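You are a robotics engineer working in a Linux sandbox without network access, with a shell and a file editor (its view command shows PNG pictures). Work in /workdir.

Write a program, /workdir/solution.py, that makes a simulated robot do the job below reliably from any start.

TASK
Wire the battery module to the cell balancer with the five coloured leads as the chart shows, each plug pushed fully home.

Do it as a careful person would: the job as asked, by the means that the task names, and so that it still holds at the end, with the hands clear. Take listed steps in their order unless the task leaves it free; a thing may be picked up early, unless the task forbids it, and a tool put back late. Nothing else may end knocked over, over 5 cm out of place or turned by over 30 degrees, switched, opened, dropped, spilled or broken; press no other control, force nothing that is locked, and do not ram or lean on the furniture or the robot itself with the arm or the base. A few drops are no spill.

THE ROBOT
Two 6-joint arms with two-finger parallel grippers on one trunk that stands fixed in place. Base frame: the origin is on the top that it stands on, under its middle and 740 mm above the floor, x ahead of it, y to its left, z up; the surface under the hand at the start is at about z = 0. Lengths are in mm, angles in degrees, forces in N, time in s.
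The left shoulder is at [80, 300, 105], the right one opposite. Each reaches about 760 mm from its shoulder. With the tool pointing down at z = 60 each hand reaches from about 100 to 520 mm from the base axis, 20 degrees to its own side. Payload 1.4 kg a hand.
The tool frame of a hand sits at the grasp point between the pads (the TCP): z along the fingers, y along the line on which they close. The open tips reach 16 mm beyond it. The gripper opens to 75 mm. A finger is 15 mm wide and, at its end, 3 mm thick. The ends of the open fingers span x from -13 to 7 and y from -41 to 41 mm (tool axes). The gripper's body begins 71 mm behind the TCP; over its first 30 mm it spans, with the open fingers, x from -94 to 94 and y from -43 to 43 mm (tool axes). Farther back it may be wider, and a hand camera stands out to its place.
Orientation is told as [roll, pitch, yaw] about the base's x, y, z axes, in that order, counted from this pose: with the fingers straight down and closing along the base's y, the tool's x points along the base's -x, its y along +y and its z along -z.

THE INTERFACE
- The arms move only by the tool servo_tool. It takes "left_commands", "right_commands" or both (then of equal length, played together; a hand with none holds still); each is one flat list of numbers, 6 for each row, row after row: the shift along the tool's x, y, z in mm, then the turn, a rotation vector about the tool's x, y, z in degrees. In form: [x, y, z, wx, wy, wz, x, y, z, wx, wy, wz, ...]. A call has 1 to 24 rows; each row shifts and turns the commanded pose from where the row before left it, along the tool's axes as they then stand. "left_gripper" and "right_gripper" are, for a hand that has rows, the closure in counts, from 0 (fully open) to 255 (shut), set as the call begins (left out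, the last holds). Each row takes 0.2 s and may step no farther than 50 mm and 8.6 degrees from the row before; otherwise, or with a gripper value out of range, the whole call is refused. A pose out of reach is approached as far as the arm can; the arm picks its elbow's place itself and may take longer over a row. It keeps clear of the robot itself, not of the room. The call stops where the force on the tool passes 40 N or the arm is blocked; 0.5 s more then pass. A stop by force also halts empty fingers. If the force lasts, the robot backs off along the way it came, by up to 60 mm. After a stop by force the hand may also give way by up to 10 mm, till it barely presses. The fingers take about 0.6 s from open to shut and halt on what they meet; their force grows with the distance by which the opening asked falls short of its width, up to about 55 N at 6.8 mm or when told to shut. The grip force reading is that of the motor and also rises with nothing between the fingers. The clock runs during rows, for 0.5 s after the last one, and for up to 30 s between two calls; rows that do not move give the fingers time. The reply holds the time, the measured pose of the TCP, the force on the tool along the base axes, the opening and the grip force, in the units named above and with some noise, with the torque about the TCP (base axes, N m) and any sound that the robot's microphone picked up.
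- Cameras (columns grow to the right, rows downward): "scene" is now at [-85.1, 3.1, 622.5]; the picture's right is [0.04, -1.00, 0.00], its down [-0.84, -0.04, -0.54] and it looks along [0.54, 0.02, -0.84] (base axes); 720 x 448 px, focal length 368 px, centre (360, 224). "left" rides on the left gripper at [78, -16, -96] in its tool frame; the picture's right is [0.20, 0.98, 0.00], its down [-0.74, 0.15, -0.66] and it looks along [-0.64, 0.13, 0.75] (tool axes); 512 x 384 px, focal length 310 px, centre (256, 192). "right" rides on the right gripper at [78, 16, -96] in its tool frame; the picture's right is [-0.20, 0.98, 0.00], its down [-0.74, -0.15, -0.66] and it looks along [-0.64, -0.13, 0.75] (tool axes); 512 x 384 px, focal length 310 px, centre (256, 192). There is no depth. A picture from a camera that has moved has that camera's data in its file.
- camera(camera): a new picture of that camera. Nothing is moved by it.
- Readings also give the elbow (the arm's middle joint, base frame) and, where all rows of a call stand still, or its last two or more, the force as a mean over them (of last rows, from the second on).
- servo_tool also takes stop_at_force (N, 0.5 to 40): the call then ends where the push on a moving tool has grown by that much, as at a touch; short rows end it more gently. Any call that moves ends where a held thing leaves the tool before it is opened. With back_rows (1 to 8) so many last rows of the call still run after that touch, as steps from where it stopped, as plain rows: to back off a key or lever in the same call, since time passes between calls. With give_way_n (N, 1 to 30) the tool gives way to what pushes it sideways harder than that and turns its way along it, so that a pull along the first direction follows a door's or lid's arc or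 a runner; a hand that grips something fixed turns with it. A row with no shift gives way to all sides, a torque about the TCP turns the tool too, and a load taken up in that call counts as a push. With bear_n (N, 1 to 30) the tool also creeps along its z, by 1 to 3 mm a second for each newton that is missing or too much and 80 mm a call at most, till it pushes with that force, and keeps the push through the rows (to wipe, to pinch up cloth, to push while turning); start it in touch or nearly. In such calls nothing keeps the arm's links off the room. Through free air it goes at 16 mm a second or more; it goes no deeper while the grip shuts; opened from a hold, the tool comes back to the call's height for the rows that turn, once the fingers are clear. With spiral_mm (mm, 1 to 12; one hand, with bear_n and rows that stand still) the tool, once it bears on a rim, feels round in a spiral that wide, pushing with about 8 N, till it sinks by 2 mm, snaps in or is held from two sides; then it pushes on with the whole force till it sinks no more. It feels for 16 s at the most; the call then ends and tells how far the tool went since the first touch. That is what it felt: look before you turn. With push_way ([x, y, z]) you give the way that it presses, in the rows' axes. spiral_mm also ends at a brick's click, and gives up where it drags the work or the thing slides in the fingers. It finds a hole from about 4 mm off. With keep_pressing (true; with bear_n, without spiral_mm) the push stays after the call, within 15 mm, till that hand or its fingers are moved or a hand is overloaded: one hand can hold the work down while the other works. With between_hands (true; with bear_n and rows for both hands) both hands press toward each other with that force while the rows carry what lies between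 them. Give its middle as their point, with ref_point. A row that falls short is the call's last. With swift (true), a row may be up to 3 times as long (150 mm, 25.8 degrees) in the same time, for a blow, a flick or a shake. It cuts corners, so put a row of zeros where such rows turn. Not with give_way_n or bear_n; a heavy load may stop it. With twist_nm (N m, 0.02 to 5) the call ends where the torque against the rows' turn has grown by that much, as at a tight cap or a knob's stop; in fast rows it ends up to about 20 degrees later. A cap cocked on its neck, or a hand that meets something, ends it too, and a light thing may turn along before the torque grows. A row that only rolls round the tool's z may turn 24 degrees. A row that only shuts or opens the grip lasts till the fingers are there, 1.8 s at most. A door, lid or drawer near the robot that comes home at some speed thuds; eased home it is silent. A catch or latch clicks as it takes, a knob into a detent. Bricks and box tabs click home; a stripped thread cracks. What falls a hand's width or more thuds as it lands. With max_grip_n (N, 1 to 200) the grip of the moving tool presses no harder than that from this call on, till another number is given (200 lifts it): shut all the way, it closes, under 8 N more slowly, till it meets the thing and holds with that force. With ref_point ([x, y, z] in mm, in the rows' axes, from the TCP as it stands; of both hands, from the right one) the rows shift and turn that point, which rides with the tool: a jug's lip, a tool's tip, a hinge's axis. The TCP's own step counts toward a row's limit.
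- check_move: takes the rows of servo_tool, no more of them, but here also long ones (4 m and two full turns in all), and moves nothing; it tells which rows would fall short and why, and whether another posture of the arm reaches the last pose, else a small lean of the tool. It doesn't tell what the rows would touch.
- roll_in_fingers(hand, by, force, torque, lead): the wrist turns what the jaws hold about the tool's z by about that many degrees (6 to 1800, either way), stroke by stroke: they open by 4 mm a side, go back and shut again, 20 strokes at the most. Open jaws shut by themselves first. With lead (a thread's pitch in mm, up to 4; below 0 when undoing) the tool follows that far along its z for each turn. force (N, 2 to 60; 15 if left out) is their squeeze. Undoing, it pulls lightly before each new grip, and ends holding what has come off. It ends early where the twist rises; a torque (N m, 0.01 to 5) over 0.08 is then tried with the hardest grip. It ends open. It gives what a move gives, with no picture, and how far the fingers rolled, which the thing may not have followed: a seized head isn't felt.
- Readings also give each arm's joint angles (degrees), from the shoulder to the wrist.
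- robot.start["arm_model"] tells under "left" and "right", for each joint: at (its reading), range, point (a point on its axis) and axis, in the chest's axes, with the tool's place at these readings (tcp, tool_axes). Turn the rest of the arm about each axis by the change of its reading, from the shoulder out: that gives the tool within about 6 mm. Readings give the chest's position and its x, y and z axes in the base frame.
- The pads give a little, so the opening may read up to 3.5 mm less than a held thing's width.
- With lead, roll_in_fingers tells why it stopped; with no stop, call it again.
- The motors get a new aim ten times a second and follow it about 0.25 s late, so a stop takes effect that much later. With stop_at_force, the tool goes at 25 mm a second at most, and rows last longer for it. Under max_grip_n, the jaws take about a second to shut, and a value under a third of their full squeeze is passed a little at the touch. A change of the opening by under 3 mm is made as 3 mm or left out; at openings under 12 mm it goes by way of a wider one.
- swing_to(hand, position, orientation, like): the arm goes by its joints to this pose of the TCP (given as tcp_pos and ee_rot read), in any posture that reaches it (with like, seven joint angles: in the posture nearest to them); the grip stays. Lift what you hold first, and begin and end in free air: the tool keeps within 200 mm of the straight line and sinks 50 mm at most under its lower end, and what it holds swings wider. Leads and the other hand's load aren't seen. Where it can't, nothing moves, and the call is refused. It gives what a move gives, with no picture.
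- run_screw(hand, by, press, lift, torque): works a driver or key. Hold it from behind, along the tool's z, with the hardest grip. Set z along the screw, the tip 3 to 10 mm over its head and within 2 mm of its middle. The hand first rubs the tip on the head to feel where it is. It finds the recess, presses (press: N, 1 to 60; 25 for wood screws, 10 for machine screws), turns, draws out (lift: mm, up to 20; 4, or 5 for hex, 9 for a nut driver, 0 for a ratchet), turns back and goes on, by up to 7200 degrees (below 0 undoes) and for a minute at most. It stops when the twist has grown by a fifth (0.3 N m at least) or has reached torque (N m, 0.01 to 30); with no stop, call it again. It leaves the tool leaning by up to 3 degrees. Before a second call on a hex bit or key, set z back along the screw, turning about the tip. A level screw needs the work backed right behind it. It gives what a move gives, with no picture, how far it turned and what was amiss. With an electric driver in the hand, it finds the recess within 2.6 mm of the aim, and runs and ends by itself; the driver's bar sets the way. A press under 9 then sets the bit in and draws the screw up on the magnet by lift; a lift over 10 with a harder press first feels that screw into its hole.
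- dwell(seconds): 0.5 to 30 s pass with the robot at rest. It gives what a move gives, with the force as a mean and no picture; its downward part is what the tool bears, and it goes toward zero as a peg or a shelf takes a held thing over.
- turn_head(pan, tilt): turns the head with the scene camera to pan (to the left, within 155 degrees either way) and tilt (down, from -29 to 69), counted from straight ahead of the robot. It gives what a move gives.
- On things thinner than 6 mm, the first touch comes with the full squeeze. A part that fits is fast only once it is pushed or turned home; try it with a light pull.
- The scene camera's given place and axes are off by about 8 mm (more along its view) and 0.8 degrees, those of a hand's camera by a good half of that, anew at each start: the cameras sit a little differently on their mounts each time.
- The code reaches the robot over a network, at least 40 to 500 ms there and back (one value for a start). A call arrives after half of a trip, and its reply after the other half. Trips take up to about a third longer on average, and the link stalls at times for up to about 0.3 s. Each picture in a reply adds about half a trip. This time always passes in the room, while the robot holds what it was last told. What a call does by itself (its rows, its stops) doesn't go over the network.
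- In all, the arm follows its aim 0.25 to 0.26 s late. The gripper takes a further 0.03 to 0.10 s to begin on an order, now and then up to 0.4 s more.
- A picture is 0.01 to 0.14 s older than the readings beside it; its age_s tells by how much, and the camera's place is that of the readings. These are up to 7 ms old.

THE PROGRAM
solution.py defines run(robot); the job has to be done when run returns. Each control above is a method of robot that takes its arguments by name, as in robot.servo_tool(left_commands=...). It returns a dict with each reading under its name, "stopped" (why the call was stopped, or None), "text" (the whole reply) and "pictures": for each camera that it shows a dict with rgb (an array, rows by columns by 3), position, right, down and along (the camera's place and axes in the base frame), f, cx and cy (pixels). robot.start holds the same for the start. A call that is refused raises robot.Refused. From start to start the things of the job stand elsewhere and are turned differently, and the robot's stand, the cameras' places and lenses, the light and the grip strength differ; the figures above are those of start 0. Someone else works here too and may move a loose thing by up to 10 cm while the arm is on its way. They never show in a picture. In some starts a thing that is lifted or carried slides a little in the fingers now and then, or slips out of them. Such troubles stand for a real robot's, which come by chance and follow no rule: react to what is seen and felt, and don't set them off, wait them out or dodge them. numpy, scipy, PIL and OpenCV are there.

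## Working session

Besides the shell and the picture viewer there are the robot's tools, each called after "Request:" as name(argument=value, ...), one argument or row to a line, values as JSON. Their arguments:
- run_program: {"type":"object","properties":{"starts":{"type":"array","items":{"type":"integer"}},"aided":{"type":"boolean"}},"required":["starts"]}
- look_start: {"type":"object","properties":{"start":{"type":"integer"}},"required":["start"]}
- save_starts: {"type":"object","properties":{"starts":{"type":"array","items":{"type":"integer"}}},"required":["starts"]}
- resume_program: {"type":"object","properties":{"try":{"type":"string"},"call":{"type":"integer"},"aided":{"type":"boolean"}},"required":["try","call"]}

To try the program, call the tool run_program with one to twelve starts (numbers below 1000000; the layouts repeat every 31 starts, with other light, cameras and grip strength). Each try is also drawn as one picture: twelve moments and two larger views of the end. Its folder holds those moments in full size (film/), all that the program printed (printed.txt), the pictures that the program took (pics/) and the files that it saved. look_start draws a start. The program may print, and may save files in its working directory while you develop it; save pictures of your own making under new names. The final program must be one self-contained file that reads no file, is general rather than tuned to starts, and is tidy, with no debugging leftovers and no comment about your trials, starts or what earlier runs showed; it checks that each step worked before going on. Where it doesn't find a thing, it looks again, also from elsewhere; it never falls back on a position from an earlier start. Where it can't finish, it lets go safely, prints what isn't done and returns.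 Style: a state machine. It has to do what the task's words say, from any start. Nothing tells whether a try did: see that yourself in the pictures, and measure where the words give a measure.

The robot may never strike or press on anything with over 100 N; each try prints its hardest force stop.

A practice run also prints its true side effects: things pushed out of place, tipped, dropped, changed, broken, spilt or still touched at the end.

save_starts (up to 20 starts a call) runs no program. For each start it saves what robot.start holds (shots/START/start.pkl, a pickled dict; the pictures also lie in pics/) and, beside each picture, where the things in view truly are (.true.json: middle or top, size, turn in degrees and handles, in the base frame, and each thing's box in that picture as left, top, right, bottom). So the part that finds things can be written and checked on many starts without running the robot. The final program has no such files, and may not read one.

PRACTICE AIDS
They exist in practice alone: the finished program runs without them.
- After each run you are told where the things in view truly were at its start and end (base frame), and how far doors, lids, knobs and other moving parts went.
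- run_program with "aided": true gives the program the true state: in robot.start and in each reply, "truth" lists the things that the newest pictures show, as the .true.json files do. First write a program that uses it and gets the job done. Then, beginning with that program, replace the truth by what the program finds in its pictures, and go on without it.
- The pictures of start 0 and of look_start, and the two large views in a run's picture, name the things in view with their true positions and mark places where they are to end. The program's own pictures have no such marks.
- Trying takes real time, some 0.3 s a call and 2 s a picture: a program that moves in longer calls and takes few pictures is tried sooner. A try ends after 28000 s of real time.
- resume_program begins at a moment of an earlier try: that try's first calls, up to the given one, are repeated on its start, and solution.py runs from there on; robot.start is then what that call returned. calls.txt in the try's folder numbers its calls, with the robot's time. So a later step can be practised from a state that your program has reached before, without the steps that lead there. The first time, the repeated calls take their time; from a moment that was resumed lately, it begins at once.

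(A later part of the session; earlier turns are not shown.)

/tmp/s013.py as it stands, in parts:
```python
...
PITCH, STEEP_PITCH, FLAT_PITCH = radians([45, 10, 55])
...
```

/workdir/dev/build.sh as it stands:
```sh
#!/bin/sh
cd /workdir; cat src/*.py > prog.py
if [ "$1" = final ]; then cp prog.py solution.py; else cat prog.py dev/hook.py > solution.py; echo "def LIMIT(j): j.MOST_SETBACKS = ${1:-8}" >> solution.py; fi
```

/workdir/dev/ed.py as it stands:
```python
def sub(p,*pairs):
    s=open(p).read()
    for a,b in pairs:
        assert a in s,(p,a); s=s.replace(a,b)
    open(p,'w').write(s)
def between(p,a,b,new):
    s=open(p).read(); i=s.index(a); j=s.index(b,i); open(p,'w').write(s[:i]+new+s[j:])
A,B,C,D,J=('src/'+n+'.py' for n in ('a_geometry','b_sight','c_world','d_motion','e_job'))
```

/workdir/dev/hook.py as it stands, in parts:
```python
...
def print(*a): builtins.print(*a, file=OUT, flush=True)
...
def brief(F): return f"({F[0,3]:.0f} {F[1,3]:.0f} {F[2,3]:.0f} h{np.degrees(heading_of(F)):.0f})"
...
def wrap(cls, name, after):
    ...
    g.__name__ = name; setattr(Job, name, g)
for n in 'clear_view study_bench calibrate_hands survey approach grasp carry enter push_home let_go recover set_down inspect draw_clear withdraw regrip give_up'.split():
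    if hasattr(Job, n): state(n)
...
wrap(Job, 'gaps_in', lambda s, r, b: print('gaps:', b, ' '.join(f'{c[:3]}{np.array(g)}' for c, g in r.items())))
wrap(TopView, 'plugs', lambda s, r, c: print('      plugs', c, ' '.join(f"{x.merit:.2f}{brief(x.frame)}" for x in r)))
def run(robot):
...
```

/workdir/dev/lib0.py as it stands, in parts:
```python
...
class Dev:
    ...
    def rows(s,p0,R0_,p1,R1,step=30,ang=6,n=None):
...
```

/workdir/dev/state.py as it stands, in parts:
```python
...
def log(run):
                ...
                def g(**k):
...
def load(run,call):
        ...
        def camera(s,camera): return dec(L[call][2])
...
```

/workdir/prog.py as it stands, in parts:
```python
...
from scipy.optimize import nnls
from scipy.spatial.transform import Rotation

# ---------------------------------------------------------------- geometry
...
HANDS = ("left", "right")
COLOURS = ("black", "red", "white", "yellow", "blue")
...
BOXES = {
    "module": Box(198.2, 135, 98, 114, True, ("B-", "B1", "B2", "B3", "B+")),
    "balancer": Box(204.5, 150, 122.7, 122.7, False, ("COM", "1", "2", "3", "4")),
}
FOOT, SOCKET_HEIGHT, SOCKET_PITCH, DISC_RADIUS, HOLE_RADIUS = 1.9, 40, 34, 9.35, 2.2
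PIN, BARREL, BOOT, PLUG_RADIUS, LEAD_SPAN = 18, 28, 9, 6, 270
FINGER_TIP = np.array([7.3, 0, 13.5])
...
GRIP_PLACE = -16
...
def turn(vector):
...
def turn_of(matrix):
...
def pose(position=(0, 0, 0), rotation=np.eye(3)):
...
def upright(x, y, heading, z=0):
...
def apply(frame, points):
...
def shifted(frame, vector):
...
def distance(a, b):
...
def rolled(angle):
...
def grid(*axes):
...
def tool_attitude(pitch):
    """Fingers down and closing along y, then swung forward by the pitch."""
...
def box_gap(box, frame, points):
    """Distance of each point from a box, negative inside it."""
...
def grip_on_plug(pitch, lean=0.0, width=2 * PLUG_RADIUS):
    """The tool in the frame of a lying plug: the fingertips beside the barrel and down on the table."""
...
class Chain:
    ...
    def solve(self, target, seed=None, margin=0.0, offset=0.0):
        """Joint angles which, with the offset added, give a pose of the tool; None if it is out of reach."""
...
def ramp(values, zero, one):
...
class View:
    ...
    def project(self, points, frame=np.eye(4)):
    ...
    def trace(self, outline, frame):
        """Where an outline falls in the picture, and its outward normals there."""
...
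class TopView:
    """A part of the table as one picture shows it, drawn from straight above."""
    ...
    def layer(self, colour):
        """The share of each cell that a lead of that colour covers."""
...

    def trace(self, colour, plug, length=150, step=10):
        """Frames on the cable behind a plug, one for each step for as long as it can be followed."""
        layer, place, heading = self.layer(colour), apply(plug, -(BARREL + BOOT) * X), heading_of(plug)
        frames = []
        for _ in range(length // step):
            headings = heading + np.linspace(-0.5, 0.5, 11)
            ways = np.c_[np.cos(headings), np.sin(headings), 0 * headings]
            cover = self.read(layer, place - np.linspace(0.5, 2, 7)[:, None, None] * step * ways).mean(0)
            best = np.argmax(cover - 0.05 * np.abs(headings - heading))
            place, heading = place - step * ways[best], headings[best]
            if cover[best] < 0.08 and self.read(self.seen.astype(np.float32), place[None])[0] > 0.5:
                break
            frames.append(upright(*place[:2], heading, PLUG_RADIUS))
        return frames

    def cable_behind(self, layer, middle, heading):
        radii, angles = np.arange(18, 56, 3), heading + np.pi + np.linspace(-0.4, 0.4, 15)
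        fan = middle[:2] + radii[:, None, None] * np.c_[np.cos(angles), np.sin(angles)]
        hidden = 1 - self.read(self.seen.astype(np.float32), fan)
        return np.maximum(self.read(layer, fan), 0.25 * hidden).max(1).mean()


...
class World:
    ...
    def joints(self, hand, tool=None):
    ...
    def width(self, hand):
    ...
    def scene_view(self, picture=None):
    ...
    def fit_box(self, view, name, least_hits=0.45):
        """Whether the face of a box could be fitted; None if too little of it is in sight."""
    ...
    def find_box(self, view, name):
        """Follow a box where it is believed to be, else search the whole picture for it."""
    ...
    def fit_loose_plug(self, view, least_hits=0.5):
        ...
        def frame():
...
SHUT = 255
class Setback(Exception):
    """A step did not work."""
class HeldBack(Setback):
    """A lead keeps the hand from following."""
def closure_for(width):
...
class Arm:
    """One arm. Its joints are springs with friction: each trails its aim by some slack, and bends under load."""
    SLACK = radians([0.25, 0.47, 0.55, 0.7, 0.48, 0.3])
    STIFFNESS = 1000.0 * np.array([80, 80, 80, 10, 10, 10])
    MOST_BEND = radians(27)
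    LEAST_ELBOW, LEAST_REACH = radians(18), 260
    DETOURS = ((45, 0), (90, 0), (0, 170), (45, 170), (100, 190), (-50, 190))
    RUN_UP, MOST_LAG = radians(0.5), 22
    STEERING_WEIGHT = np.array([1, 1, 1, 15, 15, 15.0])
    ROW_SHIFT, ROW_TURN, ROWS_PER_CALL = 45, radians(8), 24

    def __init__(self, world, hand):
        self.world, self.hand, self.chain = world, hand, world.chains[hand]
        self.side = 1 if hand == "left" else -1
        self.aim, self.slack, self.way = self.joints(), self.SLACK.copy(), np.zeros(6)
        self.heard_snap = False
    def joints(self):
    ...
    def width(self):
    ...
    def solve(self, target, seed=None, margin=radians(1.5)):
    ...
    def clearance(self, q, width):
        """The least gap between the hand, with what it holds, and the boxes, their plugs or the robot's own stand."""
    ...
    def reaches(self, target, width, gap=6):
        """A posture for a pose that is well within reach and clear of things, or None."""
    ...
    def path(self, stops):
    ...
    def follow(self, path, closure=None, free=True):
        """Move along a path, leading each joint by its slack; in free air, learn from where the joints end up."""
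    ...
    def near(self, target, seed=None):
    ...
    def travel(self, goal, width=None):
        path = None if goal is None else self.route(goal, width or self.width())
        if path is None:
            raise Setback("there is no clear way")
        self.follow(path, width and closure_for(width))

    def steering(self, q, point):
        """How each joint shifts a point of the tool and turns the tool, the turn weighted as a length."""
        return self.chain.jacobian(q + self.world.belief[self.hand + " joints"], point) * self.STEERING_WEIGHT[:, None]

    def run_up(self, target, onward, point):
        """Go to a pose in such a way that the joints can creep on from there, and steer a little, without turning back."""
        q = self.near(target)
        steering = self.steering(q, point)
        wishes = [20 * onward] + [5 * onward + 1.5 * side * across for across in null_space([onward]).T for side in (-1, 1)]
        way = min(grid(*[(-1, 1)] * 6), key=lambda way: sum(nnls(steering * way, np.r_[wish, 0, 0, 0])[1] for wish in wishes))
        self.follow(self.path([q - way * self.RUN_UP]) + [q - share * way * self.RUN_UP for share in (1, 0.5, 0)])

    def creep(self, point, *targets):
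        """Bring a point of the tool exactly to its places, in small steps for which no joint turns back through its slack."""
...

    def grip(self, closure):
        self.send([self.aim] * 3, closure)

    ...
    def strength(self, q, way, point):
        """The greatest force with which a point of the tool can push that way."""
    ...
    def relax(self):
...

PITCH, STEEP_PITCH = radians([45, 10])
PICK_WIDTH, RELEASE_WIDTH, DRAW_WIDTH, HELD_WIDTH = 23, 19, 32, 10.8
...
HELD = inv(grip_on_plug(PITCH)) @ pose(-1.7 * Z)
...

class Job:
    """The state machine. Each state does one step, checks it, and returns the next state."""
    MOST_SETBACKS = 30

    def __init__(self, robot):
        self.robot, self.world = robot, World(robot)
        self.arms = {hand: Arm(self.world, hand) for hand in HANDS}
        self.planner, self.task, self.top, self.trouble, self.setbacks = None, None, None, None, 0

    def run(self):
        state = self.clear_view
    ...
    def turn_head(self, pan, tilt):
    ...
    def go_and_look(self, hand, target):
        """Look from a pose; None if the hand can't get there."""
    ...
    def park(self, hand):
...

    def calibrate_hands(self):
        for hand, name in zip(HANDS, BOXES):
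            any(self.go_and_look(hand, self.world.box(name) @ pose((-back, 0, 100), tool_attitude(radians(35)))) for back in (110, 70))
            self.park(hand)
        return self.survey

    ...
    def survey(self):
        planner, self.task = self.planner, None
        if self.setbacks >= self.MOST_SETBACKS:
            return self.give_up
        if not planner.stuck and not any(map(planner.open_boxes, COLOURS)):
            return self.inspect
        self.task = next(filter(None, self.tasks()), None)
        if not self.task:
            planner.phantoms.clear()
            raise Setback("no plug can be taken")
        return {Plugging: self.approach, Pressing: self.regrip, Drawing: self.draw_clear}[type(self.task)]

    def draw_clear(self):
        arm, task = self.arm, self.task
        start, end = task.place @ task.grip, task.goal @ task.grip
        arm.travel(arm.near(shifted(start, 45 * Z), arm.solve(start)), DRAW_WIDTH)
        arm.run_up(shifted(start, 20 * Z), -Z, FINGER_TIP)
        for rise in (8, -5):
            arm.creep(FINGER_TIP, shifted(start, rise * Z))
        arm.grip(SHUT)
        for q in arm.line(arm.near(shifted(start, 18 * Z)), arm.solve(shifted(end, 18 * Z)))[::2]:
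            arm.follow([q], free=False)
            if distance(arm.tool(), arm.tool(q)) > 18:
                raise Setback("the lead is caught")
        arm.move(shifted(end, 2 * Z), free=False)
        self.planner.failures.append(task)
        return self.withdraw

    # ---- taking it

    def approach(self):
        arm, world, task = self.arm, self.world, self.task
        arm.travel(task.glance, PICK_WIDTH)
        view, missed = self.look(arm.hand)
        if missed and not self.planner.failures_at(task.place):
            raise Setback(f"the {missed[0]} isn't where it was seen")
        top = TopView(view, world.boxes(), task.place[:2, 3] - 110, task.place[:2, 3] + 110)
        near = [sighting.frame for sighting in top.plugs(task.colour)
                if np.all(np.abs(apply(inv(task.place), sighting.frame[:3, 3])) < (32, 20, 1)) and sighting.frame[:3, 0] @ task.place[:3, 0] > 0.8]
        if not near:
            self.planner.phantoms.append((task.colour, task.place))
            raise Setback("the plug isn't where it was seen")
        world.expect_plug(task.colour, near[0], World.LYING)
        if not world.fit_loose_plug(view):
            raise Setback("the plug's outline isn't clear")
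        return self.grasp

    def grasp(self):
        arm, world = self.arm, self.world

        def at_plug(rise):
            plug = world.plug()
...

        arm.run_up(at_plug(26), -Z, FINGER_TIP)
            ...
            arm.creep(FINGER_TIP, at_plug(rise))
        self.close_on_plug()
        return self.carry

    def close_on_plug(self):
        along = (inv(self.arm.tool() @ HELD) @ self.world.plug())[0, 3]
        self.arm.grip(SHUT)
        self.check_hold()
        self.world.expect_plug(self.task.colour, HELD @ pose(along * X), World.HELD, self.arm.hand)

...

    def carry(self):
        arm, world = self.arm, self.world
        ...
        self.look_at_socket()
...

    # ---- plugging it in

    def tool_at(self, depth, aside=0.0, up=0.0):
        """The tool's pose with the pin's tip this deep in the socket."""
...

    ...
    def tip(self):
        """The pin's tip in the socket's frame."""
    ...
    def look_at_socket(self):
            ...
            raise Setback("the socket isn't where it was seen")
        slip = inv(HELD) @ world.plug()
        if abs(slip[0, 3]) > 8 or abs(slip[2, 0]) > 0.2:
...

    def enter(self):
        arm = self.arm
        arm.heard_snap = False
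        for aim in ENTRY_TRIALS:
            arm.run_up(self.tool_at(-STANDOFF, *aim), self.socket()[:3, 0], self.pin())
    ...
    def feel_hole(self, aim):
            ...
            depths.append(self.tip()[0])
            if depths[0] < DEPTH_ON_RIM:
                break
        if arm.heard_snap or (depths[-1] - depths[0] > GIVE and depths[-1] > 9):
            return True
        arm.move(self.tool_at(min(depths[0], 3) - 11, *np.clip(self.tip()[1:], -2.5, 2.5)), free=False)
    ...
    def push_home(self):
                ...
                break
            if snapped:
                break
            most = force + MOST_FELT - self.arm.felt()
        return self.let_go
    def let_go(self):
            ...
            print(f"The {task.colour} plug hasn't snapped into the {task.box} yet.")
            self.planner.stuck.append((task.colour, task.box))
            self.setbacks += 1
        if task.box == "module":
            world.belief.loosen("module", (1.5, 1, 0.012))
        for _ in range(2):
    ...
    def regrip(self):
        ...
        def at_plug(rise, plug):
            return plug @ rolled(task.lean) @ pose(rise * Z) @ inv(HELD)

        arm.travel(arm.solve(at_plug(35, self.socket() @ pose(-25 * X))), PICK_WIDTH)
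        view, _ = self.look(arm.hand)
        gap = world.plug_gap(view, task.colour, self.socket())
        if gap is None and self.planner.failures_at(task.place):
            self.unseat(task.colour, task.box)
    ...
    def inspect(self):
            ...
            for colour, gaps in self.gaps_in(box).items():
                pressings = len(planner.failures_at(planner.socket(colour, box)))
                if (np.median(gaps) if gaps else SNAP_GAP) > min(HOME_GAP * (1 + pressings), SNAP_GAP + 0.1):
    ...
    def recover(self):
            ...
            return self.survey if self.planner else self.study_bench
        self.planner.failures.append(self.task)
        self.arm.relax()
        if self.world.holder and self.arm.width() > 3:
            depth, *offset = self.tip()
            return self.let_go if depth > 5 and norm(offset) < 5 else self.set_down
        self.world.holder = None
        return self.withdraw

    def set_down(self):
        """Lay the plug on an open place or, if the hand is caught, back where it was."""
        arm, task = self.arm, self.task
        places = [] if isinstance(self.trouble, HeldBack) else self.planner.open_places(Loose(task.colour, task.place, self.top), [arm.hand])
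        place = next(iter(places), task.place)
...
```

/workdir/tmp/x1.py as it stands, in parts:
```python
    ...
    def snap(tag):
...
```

View /workdir/tmp/a.png

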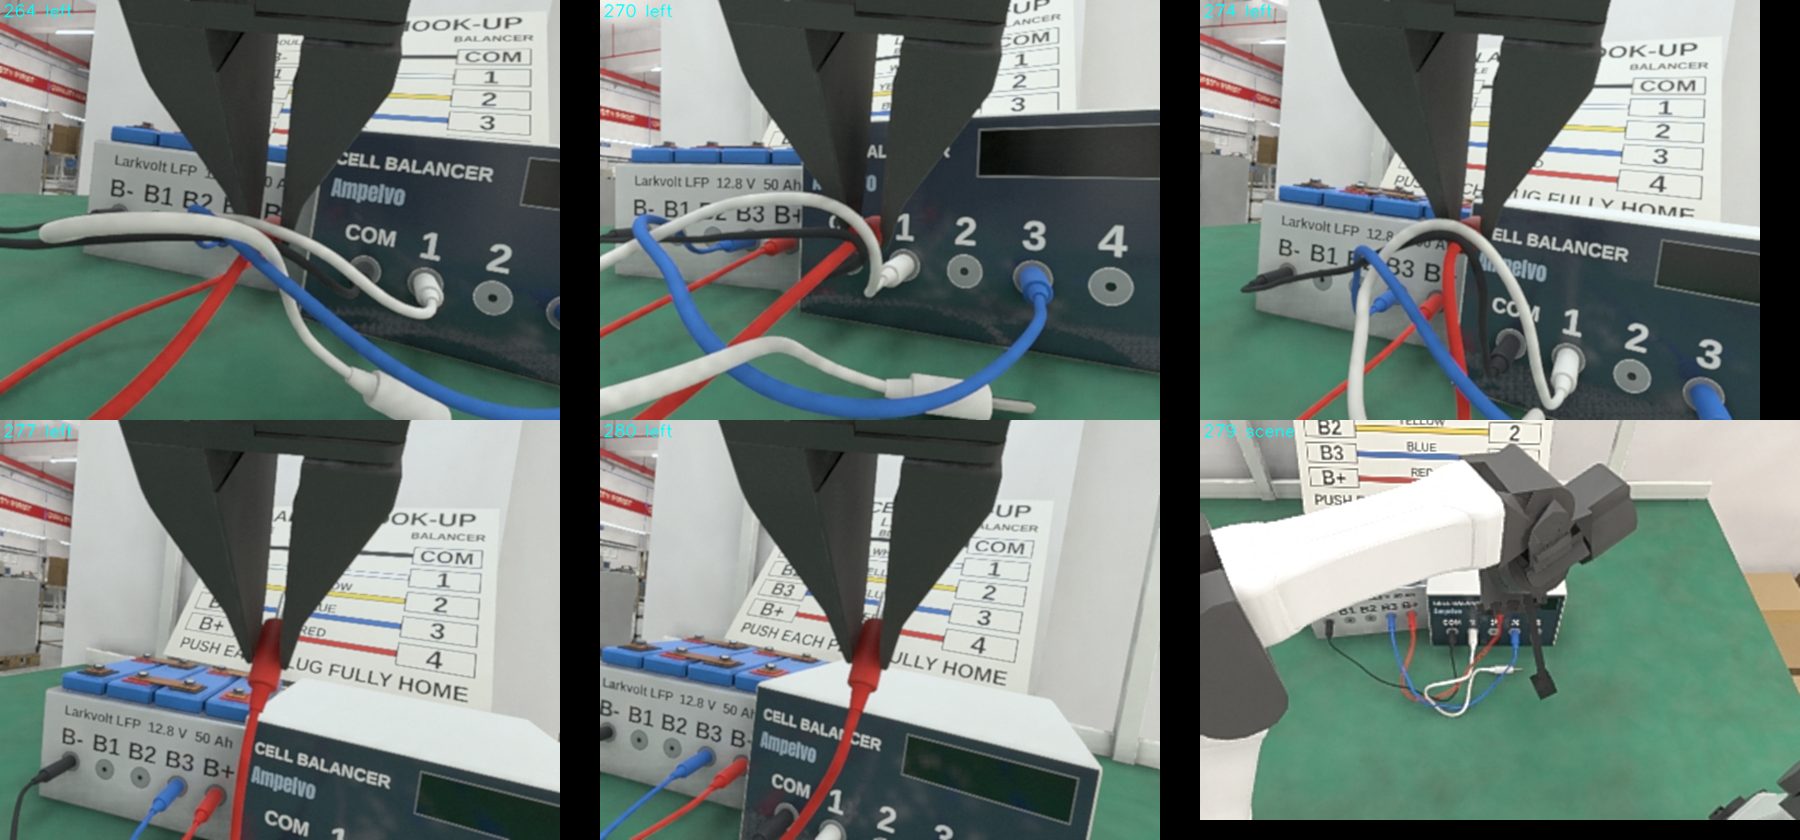

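```bash
cd /workdir
cat > tmp/p.py <<'EOF'
import sys; sys.path.insert(0,'dev')
from ed import *
sub(A,('from scipy.spatial.transform import Rotation\n','from scipy.sparse.csgraph import dijkstra\nfrom scipy.spatial.distance import cdist\nfrom scipy.spatial.transform import Rotation\n'))
between(B,'    def trace(self, colour, plug, length=150','    def cable_behind','''    def follow_cable(self, colour, start, hop=20):
        """Frames on a cable from a point near it to its far end, each with the length so far. They point back along it."""
        cells = self.points[(self.layer(colour) > 0.25) & ~(self.shaded & (colour == "black")) & (norm(self.points - start, axis=-1) < 350)]
        cells = np.vstack([start, cells[::1 + len(cells) // 1500]])
        gaps = cdist(cells, cells)
        hops = np.where(gaps < hop, gaps + 1, 0)
        hops[0] = np.where(gaps[0] < 2 * hop, 2 * gaps[0] + 1, 0)
        lengths, before = dijkstra(hops, indices=0, return_predecessors=True)
        chain = [np.argmax(np.where(np.isfinite(lengths), lengths, 0))]
        while chain[0]:
            chain.insert(0, before[chain[0]])
        if len(chain) < 3:
            return []
        points = np.array([cells[gaps[k] < 6].mean(0) for k in chain])
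        ways, lengths = -np.gradient(points, axis=0), np.cumsum(norm(np.diff(points, axis=0), axis=1))
        return [(length, upright(*point[:2], np.arctan2(way[1], way[0]), PLUG_RADIUS)) for length, point, way in zip(lengths, points[1:], ways[1:])]

    def shown_at(self, point):
        """Where a point above the table appears in this view."""
        eye = self.view.camera()[:3, 3]
        return eye + (point - eye) * (eye[2] - PLUG_RADIUS) / (eye[2] - point[2])

''')
sub(D,('RUN_UP, MOST_LAG = radians(0.5), 22','RUN_UP, MOST_LAG, MOST_TUG = radians(0.5), 22, 38'),
('''        if path is None:
            raise Setback("there is no clear way")
        self.follow(path, width and closure_for(width))
''','''        if path is None:
            raise Setback("there is no clear way")
        if self.world.holder == self.hand:
            self.tug(path)
        else:
            self.follow(path, width and closure_for(width))

    def tug(self, path):
        """Follow a path with a lead in the hand, piece by piece, so as to stop before the lead is pulled hard."""
        for first in range(0, len(path), 2):
            piece = path[first:first + 2]
            self.follow(piece, free=False)
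            if distance(self.tool(), self.tool(piece[-1])) > self.MOST_TUG:
                raise HeldBack("the lead is caught")
'''),
('''    def grip(self, closure):''','''    def leans_on_something(self):
        """A push with the pin leaves hardly any torque about the grasp point; a touch with the hand's body does."""
        return norm(self.world.readings[self.hand + "_wrist_torque"]) > 1.3

    def grip(self, closure):'''))
between(J,'PITCH, STEEP_PITCH =','class Job:','''PITCH, STEEP_PITCH, FLAT_PITCH = radians([45, 10, 53])
PICK_WIDTH, RELEASE_WIDTH, DRAW_WIDTH, HELD_WIDTH = 23, 19, 36, 10.8
CARRY_HEIGHT, SHED_HEIGHT, STANDOFF = 75, 170, 16
PICK_LEANS, PUSH_LEANS = radians([0, 6, -6, 12, -12]), radians([0, 15, -15, 30, -30, 42, -42])
DRAW_PITCHES, DRAW_YAWS = radians([10, 28, 44]), radians([0, 25, -25, 50, -50])
ENOUGH_FORCE = 32
# Poses from which to look at a lying plug: the tool's pitch in degrees, and how far back and up from the grip.
GLANCES = ((25, 25, 60), (25, 50, 70), (35, 30, 55), (25, 25, 100), (44, 35, 45), (25, 25, 130), (35, 0, 110))
# Aims for the pin, aside and up from the middle of the hole.
ENTRY_TRIALS = ((0, 0.3), (0, 0.3), (0, 2.2), (0, -1.6), (1.8, 1.2), (-1.8, -0.6), (0, 4.4), (0, -4),
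                (-1.8, 1.2), (1.8, -0.6), (0, 6.6), (0, -6.4))
# Forces with which to feel for the hole. A pin that is in sinks by GIVE between them; one on the rim reads DEPTH_ON_RIM.
PROBES, GIVE, DEPTH_ON_RIM, SURELY_IN = (4, 10), 3.5, 1, 9
# Pushes along the socket, aside and up.
PUSHES = ((15, 0, 0), (20, 0, 0), (24, 0, 0), (27, 0, 0), (30, 0, 0), (32, 0, 0), (5, 0, 0), (31, 0, -3), (31, 3, 0), (31, -3, 0), (31, 0, 3))
MOST_FELT = 36
# A plug that stands out by less than the first gap is home, by less than the second it is past its snap.
HOME_GAP, SNAP_GAP = 0.7, 2.5

# A plug on the table, the top view that shows it, and whether it is seen itself or only the cable that leads to it.
Loose = namedtuple("Loose", "colour place top seen", defaults=[True])
# Plugging: take the plug that lies at `place` with this grip, and push it into a box with the hand leaning.
Plugging = namedtuple("Plugging", "cost colour place hand box lean pitch grip glance")
# Pressing: take a new hold of a plug that sticks in its socket, and push it home.
Pressing = namedtuple("Pressing", "cost colour place hand box lean pitch")
# Drawing: take hold of a lead at `place`, and lay that part of it down at `goal`. The grips are those at either end.
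Drawing = namedtuple("Drawing", "cost colour place hand goal grips")


def cheapest(tasks):
    return min(tasks, key=lambda task: task.cost, default=None)


@functools.cache
def held(pitch):
    """A plug in the tool frame."""
    return inv(grip_on_plug(pitch)) @ pose(-1.7 * Z)


def boot_of(plug):
    return apply(plug, -(BARREL + BOOT) * X)


class Planner:
    """Works out which plug to take next, with which hand and how."""

    def __init__(self, world, arms, rows):
        self.world, self.arms, self.rows = world, arms, rows
        self.stuck, self.failed_holds, self.failed_pushes = [], [], []

    def open_boxes(self, colour):
        return [name for name in BOXES if self.rows[colour] not in self.world.seated[name]]

    def plugged_boxes(self, colour):
        return [name for name in BOXES if name not in self.open_boxes(colour)]

    def socket(self, colour, box):
        return self.world.socket(box, self.rows[colour])

    def failures_at(self, colour, place):
        return [task for task in self.failed_holds if task.colour == colour and distance(task.place, place) < 15]

    def failures_in(self, colour, box):
        return [task for task in self.failed_pushes if (task.colour, task.box) == (colour, box)]

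    def penalty(self, hand, colour, place):
        return sum(300 + 300 * (task.hand == hand) for task in self.failures_at(colour, place))

    def aside(self, frame):
        return apply(inv(self.world.box("balancer")), frame[:3, 3])[1]

    def likeliest(self, colour, sightings):
        """The loose plugs of a colour among sightings from several pictures; those that can never be taken count for less."""
        rated = [(sighting.merit - 0.1 * len(self.failures_at(colour, sighting.frame)), sighting.frame, top) for sighting, top in sightings]
        kept = []
        for merit, place, top in sorted(rated, key=lambda entry: -entry[0]):
            if merit > 0.42 and all(distance(place, plug.place) > 22 for plug in kept):
                kept.append(Loose(colour, place, top))
        return kept[:len(self.open_boxes(colour))]

    def hidden_end(self, colour, lead, top):
        """Where a plug that isn't seen has to be, found by following the cable from the other end; None if that can't be done."""
        starts = [boot_of(plug.place) for plug in lead] + [top.shown_at(boot_of(self.socket(colour, box))) for box in self.plugged_boxes(colour)]
        cable = top.follow_cable(colour, starts[0] if starts else top.points[top.layer(colour) == top.layer(colour).max()][0])
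        return Loose(colour, cable[-1][1] @ upright(-BARREL - BOOT, 0, np.pi), top, False) if cable else None

    # ---- the order of work

    def overhang(self, colour, boxes):
        """Points of a lead that hang over the table when it is plugged into one box or both."""
        knots = [apply(self.socket(colour, box), -np.outer(lengths, X)) for box, lengths in zip(boxes, ((37, 147), (147, 37)))]
        if len(boxes) == 1:
            return np.linspace(*knots[0], 15)
        share = np.linspace(0, 1, 40)[:, None]
        return sum(math.comb(3, k) * share ** k * (1 - share) ** (3 - k) * knot for k, knot in enumerate(np.vstack(knots)))

    def cover(self, colour, boxes, plug):
        """How much a plugged lead is in the way of taking a plug: 1 if it hangs over the plug, less over the cable behind it."""
        if not boxes:
            return 0
        along = np.arange(-160, PIN + 1, 6)
        offsets = self.overhang(colour, boxes)[:, None] - apply(plug, grid(along, 0, 0))
        return (ramp(norm(offsets[..., :2], axis=-1), 30, 10) * np.interp(along, (-70, -40), (0.3, 1))).max()

    def cover_now(self, colour, plug):
        return sum(self.cover(other, self.plugged_boxes(other), plug) for other in COLOURS if other != colour)

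    def upset(self, plug, box, other):
        """How much plugging one end of a lead upsets its other end, by passing over it, hanging over it or dragging it along."""
        socket = self.socket(plug.colour, box)
        passes_over = (self.aside(other.place) - self.aside(plug.place)) * (self.aside(other.place) - self.aside(socket)) < 0
        swapped = (self.aside(other.place) > self.aside(plug.place)) == (self.aside(socket) > BOXES["balancer"].width / 2)
        return (0.5 * passes_over + 0.1 * swapped + 0.5 * self.cover(plug.colour, (box,), other.place)
                + 0.5 * ramp(distance(other.place, socket), 200, 350))

    def ordered(self, plugs, efforts):
        """Pairs of a plug's number and a box, first those after which the rest of the job is easiest."""
        @functools.cache
        def cover(number, colour, boxes):
            return self.cover(colour, boxes, plugs[number].place)

        @functools.cache
        def upset(number, box, other):
            return self.upset(plugs[number], box, plugs[other])

        def moves(left, done):
            return [(number, box) for number in left for box in BOXES if (plugs[number].colour, box) not in done]

        def cost(number, box, left, done):
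            colour, left = plugs[number].colour, left - {number}
            others = {other: tuple(name for name in BOXES if (other, name) in done) for other in COLOURS if other != colour}
            return (efforts[number, box] + min(1.5, sum(cover(number, *lead) for lead in others.items()))
                    + 0.15 * sum(len(boxes) == 1 for boxes in others.values())
                    + sum(upset(number, box, other) for other in left if plugs[other].colour == colour)
                    + least_cost(left, done | {(colour, box)}))

        @functools.cache
        def least_cost(left, done):
            return min((cost(*move, left, done) for move in moves(left, done)), default=0)

        state = frozenset(range(len(plugs))), frozenset((colour, box) for colour in COLOURS for box in self.plugged_boxes(colour))
        return sorted(moves(*state), key=lambda move: cost(*move, *state))

    def tasks(self, plugs):
        """Things to do with the loose plugs, the best first. A lead of which an end lies badly has that end drawn clear first."""
        pushes = {(colour, box): self.easiest_pushes(colour, box) for colour in COLOURS for box in self.open_boxes(colour)}
        pluggings = {(number, box): self.plugging(plug, box, pushes[plug.colour, box])
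                     for number, plug in enumerate(plugs) for box in self.open_boxes(plug.colour)}

        @functools.cache
        def drawing(number):
            plug = plugs[number]
            boxes = self.open_boxes(plug.colour)
            if len(self.failures_at(plug.colour, plug.place)) < 2 and any(pluggings[number, box] for box in boxes):
                return None
            return self.drawing(plug, {hand for box in boxes for hand in pushes[plug.colour, box]})

        yield from (drawing(number) for number, plug in enumerate(plugs) if not plug.seen)
        for number, box in self.ordered(plugs, {move: task.cost / 500 if task else 3 for move, task in pluggings.items()}):
            yield from (drawing(end) for end, plug in enumerate(plugs) if plug.colour == plugs[number].colour)
            if pluggings[number, box] and pluggings[number, box].cost < 2000:
                yield pluggings[number, box]
        yield cheapest(filter(None, pluggings.values()))

    # ---- ways to do it

    def ways_to_push(self, arm, colour, box, pitches):
        """The leans and pitches in which a hand can plug a socket, each with its effort; a leaning wrist can push harder."""
        socket, failed = self.socket(colour, box), [task for task in self.failures_in(colour, box) if task.hand == arm.hand]
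        for lean, pitch in itertools.product(PUSH_LEANS, pitches):
            home = socket @ rolled(lean) @ inv(held(pitch))
            postures = (arm.reaches(shifted(home, rise * Z - back * socket[:3, 0]), RELEASE_WIDTH, 4.5)
                        for back, rise in ((0, 0), (PIN + STANDOFF, 0), (PIN + STANDOFF, CARRY_HEIGHT - SOCKET_HEIGHT)))
            postures = list(itertools.takewhile(lambda q: q is not None, postures))
            if len(postures) == 3:
                weakness = max(ENOUGH_FORCE - arm.strength(postures[0], socket[:3, 0], held(pitch)[:3, 3]), 0)
                penalty = sum(60 + 200 * ((task.lean, task.pitch) == (lean, pitch)) for task in failed)
                yield 15 * weakness + 40 * abs(lean) + 100 * (pitch - PITCH) + penalty, lean, pitch

    def easiest_pushes(self, colour, box, pitches=(PITCH,)):
        return {hand: push for hand, arm in self.arms.items() if (push := min(self.ways_to_push(arm, colour, box, pitches), default=None))}

    @staticmethod
    def way_to_take(arm, plug):
        """A grip on a lying plug and a posture from which to look at it first, or None."""
        grips = (grip_on_plug(PITCH, lean, PICK_WIDTH) for lean in PICK_LEANS)
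        grip = next((grip for grip in grips if all(arm.reaches(shifted(plug @ grip, rise * Z), PICK_WIDTH) is not None for rise in (0, 26))), None)
        for pitch, back, rise in GLANCES if grip is not None else ():
            glance = arm.reaches(shifted(plug @ pose(-back * X) @ grip_on_plug(radians(pitch)), rise * Z), PICK_WIDTH, 10)
            if glance is not None:
                return grip, glance
        return None

    def plugging(self, plug, box, pushes):
        middle = (plug.place[1, 3] + self.socket(plug.colour, box)[1, 3]) / 2
        return cheapest(Plugging(effort - 0.1 * self.arms[hand].side * middle + self.penalty(hand, plug.colour, plug.place),
                                 plug.colour, plug.place, hand, box, lean, pitch, *way)
                        for hand, (effort, lean, pitch) in pushes.items()
                        if plug.seen and (way := self.way_to_take(self.arms[hand], plug.place)))

    def pressing(self, colour, box):
        return cheapest(Pressing(effort, colour, self.socket(colour, box), hand, box, lean, pitch)
                        for hand, (effort, lean, pitch) in self.easiest_pushes(colour, box, (PITCH, FLAT_PITCH)).items())

    def within_span(self, colour, point, span):
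        return all(norm(boot_of(self.socket(colour, box)) - point) < span for box in self.plugged_boxes(colour))

    def open_places(self, plug, hands):
        """Places before the boxes where a plug could be laid down and taken up again, the best first."""
        places = [self.world.box("balancer") @ upright(-back, np.clip(self.aside(plug.place), -190, 400) + shift, heading, PLUG_RADIUS)
                  for back in (60, 95, 130, 165) for shift in range(-160, 161, 40) for heading in radians([0, 30, -30])]

        def cost(place):
            turned = norm(turn_of(place[:3, :3].T @ plug.place[:3, :3]))
            clutter = plug.top.clutter(apply(place, grid(range(-60, 20, 5), range(-20, 21, 5), 0)))
            cramped = ramp(min(box_gap(BOXES[name], frame, place[:3, 3]) for name, frame in self.world.boxes().items()), 110, 50)
            return distance(place, plug.place) + 40 * turned + 500 * clutter + 80 * cramped + 400 * self.cover_now(plug.colour, place)

        for place in sorted(places, key=cost):
            if (self.within_span(plug.colour, boot_of(place), LEAD_SPAN - 50) and distance(place, plug.place) > 45
                    and any(self.way_to_take(self.arms[hand], place) for hand in hands)):
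                yield place

    def holds(self, plug):
        """Where a lead can be held near a plug, with the length of cable between the two and what speaks against it."""
        holds = [(0, plug.place @ pose(GRIP_PLACE * X))] * plug.seen + plug.top.follow_cable(plug.colour, boot_of(plug.place))[:8]
        for length, hold in holds:
            crowd = plug.top.clutter(apply(hold, grid(range(-12, 13, 4), (-18, -14, -10, 10, 14, 18), 0)))
            yield 1.2 * length + 500 * crowd + 200 * self.cover_now(plug.colour, hold @ pose(20 * X)), length, hold

    def drawing(self, plug, hands):
        """The best way to move a plug to an open place, by its barrel or by its cable; None if there is none."""
        places = list(itertools.islice(self.open_places(plug, hands), 10))
        starts = [(cost + self.penalty(hand, plug.colour, hold) - 0.2 * arm.side * hold[1, 3] + 60 * pitch + 80 * abs(yaw),
                   length, hold, arm, pitch, flip, yaw)
                  for cost, length, hold in self.holds(plug) for hand, arm in self.arms.items()
                  for pitch in DRAW_PITCHES for flip in (0, np.pi) for yaw in DRAW_YAWS]
        best = Drawing(1700, *[None] * 5)
        for cost, length, hold, arm, pitch, flip, yaw in sorted(starts, key=lambda start: start[0]):
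            grips = {angle: upright(0, 0, flip + angle) @ pose(-GRIP_PLACE * X) @ grip_on_plug(pitch) for angle in DRAW_YAWS}
            q = arm.reaches(hold @ grips[yaw], DRAW_WIDTH, 8) if cost < best.cost else None
            for (rank, place), last_yaw in itertools.product(enumerate(places), DRAW_YAWS) if q is not None else ():
                goal = place @ pose((GRIP_PLACE if length == 0 else -min(BARREL + BOOT + length, 90)) * X)
                pushed = max((goal - hold)[:3, 3] @ hold[:3, 0], 0) * ramp(length, 10, 40)
                total = cost + 15 * rank + 150 * abs(last_yaw) + 4 * pushed
                if total < best.cost and distance(goal, hold) > 40 and self.within_span(plug.colour, goal[:3, 3], LEAD_SPAN - length):
                    end = arm.reaches(goal @ grips[last_yaw], DRAW_WIDTH, 8)
                    if end is not None and np.abs(end - q).max() < radians(170):
                        best = Drawing(total, plug.colour, hold, arm.hand, goal, (grips[yaw], grips[last_yaw]))
        return best if best.hand else None


''')
between(J,'    def calibrate_hands(self):','    # ---- taking it','''    def look_at_box(self, hand, name, pitch):
        """A picture of a box and the table before it, or None."""
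        views = (self.go_and_look(hand, self.world.box(name) @ pose((-back, 0, 100), tool_attitude(pitch))) for back in (110, 70))
        return next(filter(None, views), None)

    def calibrate_hands(self):
        for hand, name in zip(HANDS, BOXES):
            self.look_at_box(hand, name, radians(35))
            self.park(hand)
        return self.survey

    # ---- choosing the next plug

    def views_of_table(self):
        """Top views of the table, each with the least merit of a sighting in it: from the head, the hands, the head turned aside."""
        world = self.world
        view = world.scene_view()
        world.fit_box(view, "balancer")
        if not world.find_box(view, "module"):
            raise Setback("the module isn't in sight")
        self.top = TopView(view, world.boxes(), (60, -560), (700, 560))
        yield self.top, 0.5
        for pan in (35, -35):
            self.turn_head(pan, 57)
            view = world.scene_view()
            self.turn_head(0, 57)
            yield TopView(view, world.boxes(), (0, -700), (750, 700)), 0.6
        for hand, name in zip(HANDS, BOXES):
            view, middle = self.look_at_box(hand, name, STEEP_PITCH), world.box(name)[:2, 3]
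            top = view and TopView(view, world.boxes(), middle - 200, middle + 200)
            self.park(hand)
            if top:
                yield top, 0.75

    def loose_plugs(self):
        planner = self.planner
        sightings = {colour: [] for colour in COLOURS if planner.open_boxes(colour)}
        for top, least_merit in self.views_of_table():
            for colour in sightings:
                sightings[colour] += [(sighting, top) for sighting in top.plugs(colour) if sighting.merit > least_merit]
            leads = {colour: planner.likeliest(colour, seen) for colour, seen in sightings.items()}
            short = [colour for colour, lead in leads.items() if len(lead) < len(planner.open_boxes(colour))]
            if not short:
                break
        hidden = [planner.hidden_end(colour, leads[colour], self.top) for colour in short]
        return list(filter(None, itertools.chain(*leads.values(), hidden)))

    def survey(self):
        planner, self.task = self.planner, None
        if self.setbacks >= self.MOST_SETBACKS:
            return self.give_up
        if not planner.stuck and not any(map(planner.open_boxes, COLOURS)):
            return self.inspect
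        plugs = self.loose_plugs()
        pressings = (planner.pressing(colour, box) for colour, box in planner.stuck if len(planner.failures_in(colour, box)) < 8)
        self.task = next(filter(None, itertools.chain(pressings, planner.tasks(plugs))), None)
        if not self.task:
            raise Setback("no plug can be taken")
        return {Plugging: self.approach, Pressing: self.regrip, Drawing: self.draw_clear}[type(self.task)]

    def draw_clear(self):
        arm, task = self.arm, self.task
        start, end = task.place @ task.grips[0], task.goal @ task.grips[1]
        arm.travel(arm.near(shifted(start, 45 * Z), arm.solve(start)), DRAW_WIDTH)
        arm.run_up(shifted(start, 20 * Z), -Z, FINGER_TIP)
        for rise in (8, -5):
            arm.creep(FINGER_TIP, shifted(start, rise * Z))
        arm.grip(SHUT)
        if arm.width() < 1:
            raise Setback("the fingers don't have the lead")
        rise = 110 if self.planner.cover_now(task.colour, task.place) > 0.15 else 18
        last = arm.solve(end)
        stops = [arm.near(arm.raised(start, rise)), arm.near(arm.raised(shifted(end, rise / 3 * task.goal[:3, 0]), rise, last), last)]
        try:
            arm.tug(arm.path(stops + [arm.near(shifted(end, 2 * Z), last)]))
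        except HeldBack:
            arm.travel(arm.near(shifted(start, 15 * Z)))
            raise
        self.planner.failed_holds.append(task)
        self.setbacks += 1
        return self.withdraw

''')
sub(J,('''        if missed and not self.planner.failures_at(task.place):''','''        if missed and not self.planner.failures_at(task.colour, task.place):'''),
('''            self.planner.phantoms.append((task.colour, task.place))
''',''),
('''        if not world.fit_loose_plug(view):
            raise Setback("the plug's outline''','''        if not world.fit_loose_plug(view, 0.4):
            raise Setback("the plug's outline'''),
('''        self.close_on_plug()
        return self.carry
''','''        self.close_on_plug()
        return self.lift
'''),
('''        along = (inv(self.arm.tool() @ HELD) @ self.world.plug())[0, 3]''','''        along = (inv(self.arm.tool() @ held(self.task.pitch)) @ self.world.plug())[0, 3]'''),
('''HELD @ pose(along * X), World''','''held(self.task.pitch) @ pose(along * X), World'''),
('slip = inv(HELD) @ world.plug()','slip = inv(held(self.task.pitch)) @ world.plug()'),
('pose(rise * Z) @ inv(HELD)','pose(rise * Z) @ inv(held(task.pitch))'),
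('''        self.planner, self.task, self.top, self.trouble, self.setbacks = None, None, None, None, 0
''','''        self.planner, self.task, self.top, self.trouble = None, None, None, None
        self.setbacks, self.has_shed, self.at_socket = 0, False, False
'''),
('MOST_SETBACKS = 30','MOST_SETBACKS = 40'),
('''        planner, self.task = self.planner, None
''','''        planner, self.task, self.has_shed, self.at_socket = self.planner, None, False, False
'''),
('''        arm.heard_snap = False
        for aim''','''        arm.heard_snap, self.at_socket = False, True
        for aim'''),
('''            if depths[0] < DEPTH_ON_RIM:
                break
        if arm.heard_snap or (depths[-1] - depths[0] > GIVE and depths[-1] > 9):
''','''            if arm.leans_on_something() and depths[0] < SURELY_IN:
                raise Setback("the hand touches a box")
            if depths[0] < DEPTH_ON_RIM:
                break
        if arm.heard_snap or depths[0] > SURELY_IN + 2 or (depths[-1] - depths[0] > GIVE and depths[-1] > SURELY_IN):
'''),
('''            if snapped:
                break
''','''            if snapped or self.arm.leans_on_something():
                break
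'''),
('''            self.planner.stuck.append((task.colour, task.box))
            self.setbacks += 1
''','''            self.planner.stuck.append((task.colour, task.box))
            self.planner.failed_pushes.append(task)
            self.setbacks += 1
'''),
('''        arm.travel(arm.solve(at_plug(35,''','''        self.at_socket = True
        arm.travel(arm.solve(at_plug(35,'''),
('if gap is None and self.planner.failures_at(task.place):','if gap is None and any(isinstance(other, Pressing) for other in self.planner.failures_in(task.colour, task.box)):'),
('''        self.planner.failures.append(task)
        arm.heard_snap = gap''','''        if gap < SNAP_GAP:
            self.planner.failed_pushes.append(task)
        arm.heard_snap = gap'''),
('pressings = len(planner.failures_at(planner.socket(colour, box)))','pressings = sum(isinstance(task, Pressing) for task in planner.failures_in(colour, box))'),
('''        self.planner.failures.append(self.task)
        self.arm.relax()
        if self.world.holder and self.arm.width() > 3:
            depth, *offset = self.tip()
            return self.let_go if depth > 5 and norm(offset) < 5 else self.set_down
''','''        self.arm.relax()
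        holding = self.world.holder and self.arm.width() > 3
        if holding and isinstance(self.trouble, HeldBack) and not (self.has_shed or self.at_socket):
            return self.shed
        (self.planner.failed_pushes if self.at_socket else self.planner.failed_holds).append(self.task)
        if holding:
            depth, *offset = self.tip()
            return self.let_go if depth > 5 and norm(offset) < 5 else self.set_down
'''),
('''        places = [] if isinstance(self.trouble, HeldBack) else self''','''        caught = isinstance(self.trouble, HeldBack) and not self.at_socket
        places = [] if caught else self'''))
between(J,'    def carry(self):','    # ---- plugging it in','''    def lift(self):
        """Raise the plug; if a lead hangs over it, draw it back first, so that its pin doesn't hook that lead."""
        arm, world = self.arm, self.world
        plug, low = arm.tool() @ world.plug(), shifted(arm.tool(), 6 * Z)
        cover = self.planner.cover_now(self.task.colour, plug)
        backs = [shifted(low, -length * plug[:3, 0]) for length in (42, 30, 20) if cover > 0.5] + [shifted(low, 15 * Z - 12 * plug[:3, 0])]
        back = next((back for back in backs if arm.reaches(back, HELD_WIDTH, 4) is not None), shifted(low, 15 * Z))
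        raised = arm.solve(arm.raised(back, CARRY_HEIGHT - (back @ world.plug())[2, 3]), arm.joints())
        arm.follow(arm.path([arm.near(back), self.task.glance if raised is None else raised]))
        return self.shed if cover > 0.15 else self.carry

    def shed(self):
        """Lift the plug high with its pin pointing up, so that other leads slide off its boot."""
        arm, self.has_shed = self.arm, True
        plug = arm.tool() @ self.world.plug()
        for tilt in radians([35, 25, 12, 0, -15]):
            tool = plug @ pose(rotation=turn(-tilt * Y)) @ inv(self.world.plug())
            q = arm.solve(arm.raised(tool, SHED_HEIGHT - plug[2, 3]), arm.joints())
            if q is not None and all(arm.clearance(step, HELD_WIDTH) > 4 for step in arm.path([q])):
                arm.tug(arm.path([q]))
                break
        return self.carry

    def carry(self):
        self.arm.travel(self.arm.solve(self.tool_at(-STANDOFF - 4, 0, CARRY_HEIGHT - SOCKET_HEIGHT)))
        self.look_at_socket()
        return self.enter

''')
sub('dev/hook.py',("grasp carry enter","grasp lift shed carry enter"),
("wrap(TopView, 'plugs'","wrap(Planner, 'hidden_end', lambda s, r, c, *a: print('  == HIDDEN', c, r and brief(r.place)))\nwrap(TopView, 'plugs'"))
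EOF
python3 tmp/p.py && sh dev/build.sh && grep -n "HELD\b\|failures\b\|phantom\|LOOKOUT" prog.py
```

```text
629:    HELD, CREEPING, SLIPPED = (1.2, 0.15, 0.8, 0, 0.025, 0.005), (0.3, 0, 0.2, 0, 0.008, 0.001), (4, 0, 2.5, 0, 0.2, 0)
1510:        self.world.expect_plug(self.task.colour, held(self.task.pitch) @ pose(along * X), World.HELD, self.arm.hand)
```

```bash
cd /workdir && cat > dev/task.py <<'EOF'
# task.py RUN:CALL ... : what the present planner would do in recorded states (first view only); draws tmp/a.png
import sys,time; sys.path.insert(0,'dev')
from state import *
out=[]
for a in sys.argv[1:]:
    run,call=a.split(':'); call=int(call)
    j=load(run,call); w=j.world; P=j.planner
    first=j.views_of_table; j.views_of_table=lambda: itertools.islice(first(),1)
    t0=time.time(); plugs=j.loose_plugs(); t1=time.time(); t=next(filter(None,P.tasks(plugs)),None); t2=time.time()
    print(a,' '.join(p.colour[:3]+('' if p.seen else '?')+brief(p.place) for p in plugs))
    print('   ->',t and (type(t).__name__,t.colour,brief(t.place),t.hand,round(t.cost),*((t.box,round(np.degrees(t.lean))) if isinstance(t,Plugging) else (brief(t.goal),[np.degrees(turn_of(g[:3,:3]@tool_attitude(0).T)).round() for g in t.grips]))),f'{t1-t0:.1f}+{t2-t1:.1f}s')
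    im=cv2.imdecode(log(run)[call][2]['pictures']['scene']['rgb'],1)[...,::-1]; k=2; im=cv2.resize(im,None,fx=k,fy=k,interpolation=cv2.INTER_CUBIC); V=j.top.view
    px=lambda F,p=(0,0,0): tuple(int(v) for v in V.project(np.array(p,float),F)*k+.5)
    for p in plugs:
        if not p.seen or isinstance(t,Drawing) and t.colour==p.colour:
            for s,F in j.top.follow_cable(p.colour,boot_of(p.place)): cv2.circle(im,px(F),2,(255,0,255),-1)
        cv2.circle(im,px(p.place),3,(255,255,0) if p.seen else (0,128,255),-1)
    if t: cv2.arrowedLine(im,px(t.place),px(t.goal if isinstance(t,Drawing) else P.socket(t.colour,t.box)),(0,255,255),1,cv2.LINE_AA,0,.1)
    im=im[180:560,370:1100].copy(); cv2.putText(im,a,(3,16),0,.55,(255,255,0),1,cv2.LINE_AA); out.append(cv2.resize(im,(620,323),interpolation=cv2.INTER_AREA))
cols=2 if len(out)<5 else 3; out+=[0*out[0]]*(-len(out)%cols); cv2.imwrite('tmp/a.png',np.vstack([np.hstack(out[i:i+cols]) for i in range(0,len(out),cols)]))
EOF
python3 dev/task.py 016_start12:14 016_start12:164 016_start12:341 016_start6:14 016_start6:259 016_start6:349 016_start2:14 016_start2:505 016_start9:14 2>&1 | grep -v ^seated
```

```text
016_start12:14 bla(362 112 h-7) bla(354 42 h-7) red(350 -6 h7) red(378 -42 h15) whi(322 -187 h-30) whi(358 -125 h-30) yel(408 274 h0) yel(400 202 h-7) blu(361 -257 h38) blu(403 -313 h38)
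   -> ('Plugging', 'red', '(350 -6 h7)', 'left', 10, 'module', -15) 1.3+1.7s
016_start12:164 red(398 -50 h7) whi(363 -125 h-38) yel(410 276 h0) yel(402 206 h0) blu(365 -255 h38) blu(407 -311 h38)
   -> ('Plugging', 'white', '(363 -125 h-38)', 'right', -1, 'module', 0) 1.0+0.9s
016_start12:341 red?(374 -3 h-48)
   -> ('Drawing', 'red', '(336 38 h-45)', 'left', 902, '(205 24 h-30)', [array([  0., -10.,   0.]), array([  0., -10.,   0.])]) 0.4+3.2s
016_start6:14 bla(312 64 h-15) bla(328 132 h-15) red(310 28 h7) red(320 -40 h7) whi(350 -184 h0) whi(344 -114 h0) yel(430 341 h30) yel(462 279 h30) blu(459 -353 h-23) blu(487 -289 h-23)
   -> ('Plugging', 'white', '(344 -114 h0)', 'left', 11, 'balancer', 0) 1.2+1.7s
016_start6:259 red(335 -49 h68) whi(324 -108 h165) yel(409 214 h60) blu(386 -259 h-30)
   -> ('Drawing', 'white', '(284 -100 h-13)', 'right', 83, '(218 -21 h-31)', [array([  0., -10.,   0.]), array([  0., -10.,   0.])]) 0.9+1.9s
016_start6:349 yel(405 211 h68)
   -> ('Drawing', 'yellow', '(379 142 h75)', 'left', 753, '(271 177 h28)', [array([-19., -41., -47.]), array([  0., -44.,   0.])]) 0.3+2.4s
016_start2:14 bla(390 86 h0) bla(382 14 h-7) red(350 -102 h15) red(332 -34 h15) whi(348 -224 h-15) whi(372 -158 h-15) yel(374 201 h-30) yel(406 263 h-30) blu(440 -373 h-30) blu?(429 -297 h-26)
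   -> ('Drawing', 'blue', '(376 -272 h-27)', 'right', 16, '(313 -350 h-30)', [array([  0., -44.,   0.]), array([  0., -44.,   0.])]) 1.2+2.8s
016_start2:505 blu?(364 -232 h-9)
   -> ('Drawing', 'blue', '(360 -254 h140)', 'right', 677, '(256 -352 h30)', [array([-19., -41., -47.]), array([ 10., -43.,  24.])]) 0.3+4.1s
016_start9:14 bla(312 212 h0) bla(306 142 h0) red(374 74 h-15) red(390 142 h-15) whi(323 -9 h38) whi(363 -67 h38) yel(312 315 h-30) yel(348 375 h-30) blu(242 -142 h-15) blu(258 -72 h-7)
   -> ('Plugging', 'red', '(374 74 h-15)', 'right', 19, 'module', -15) 1.2+1.9s
```

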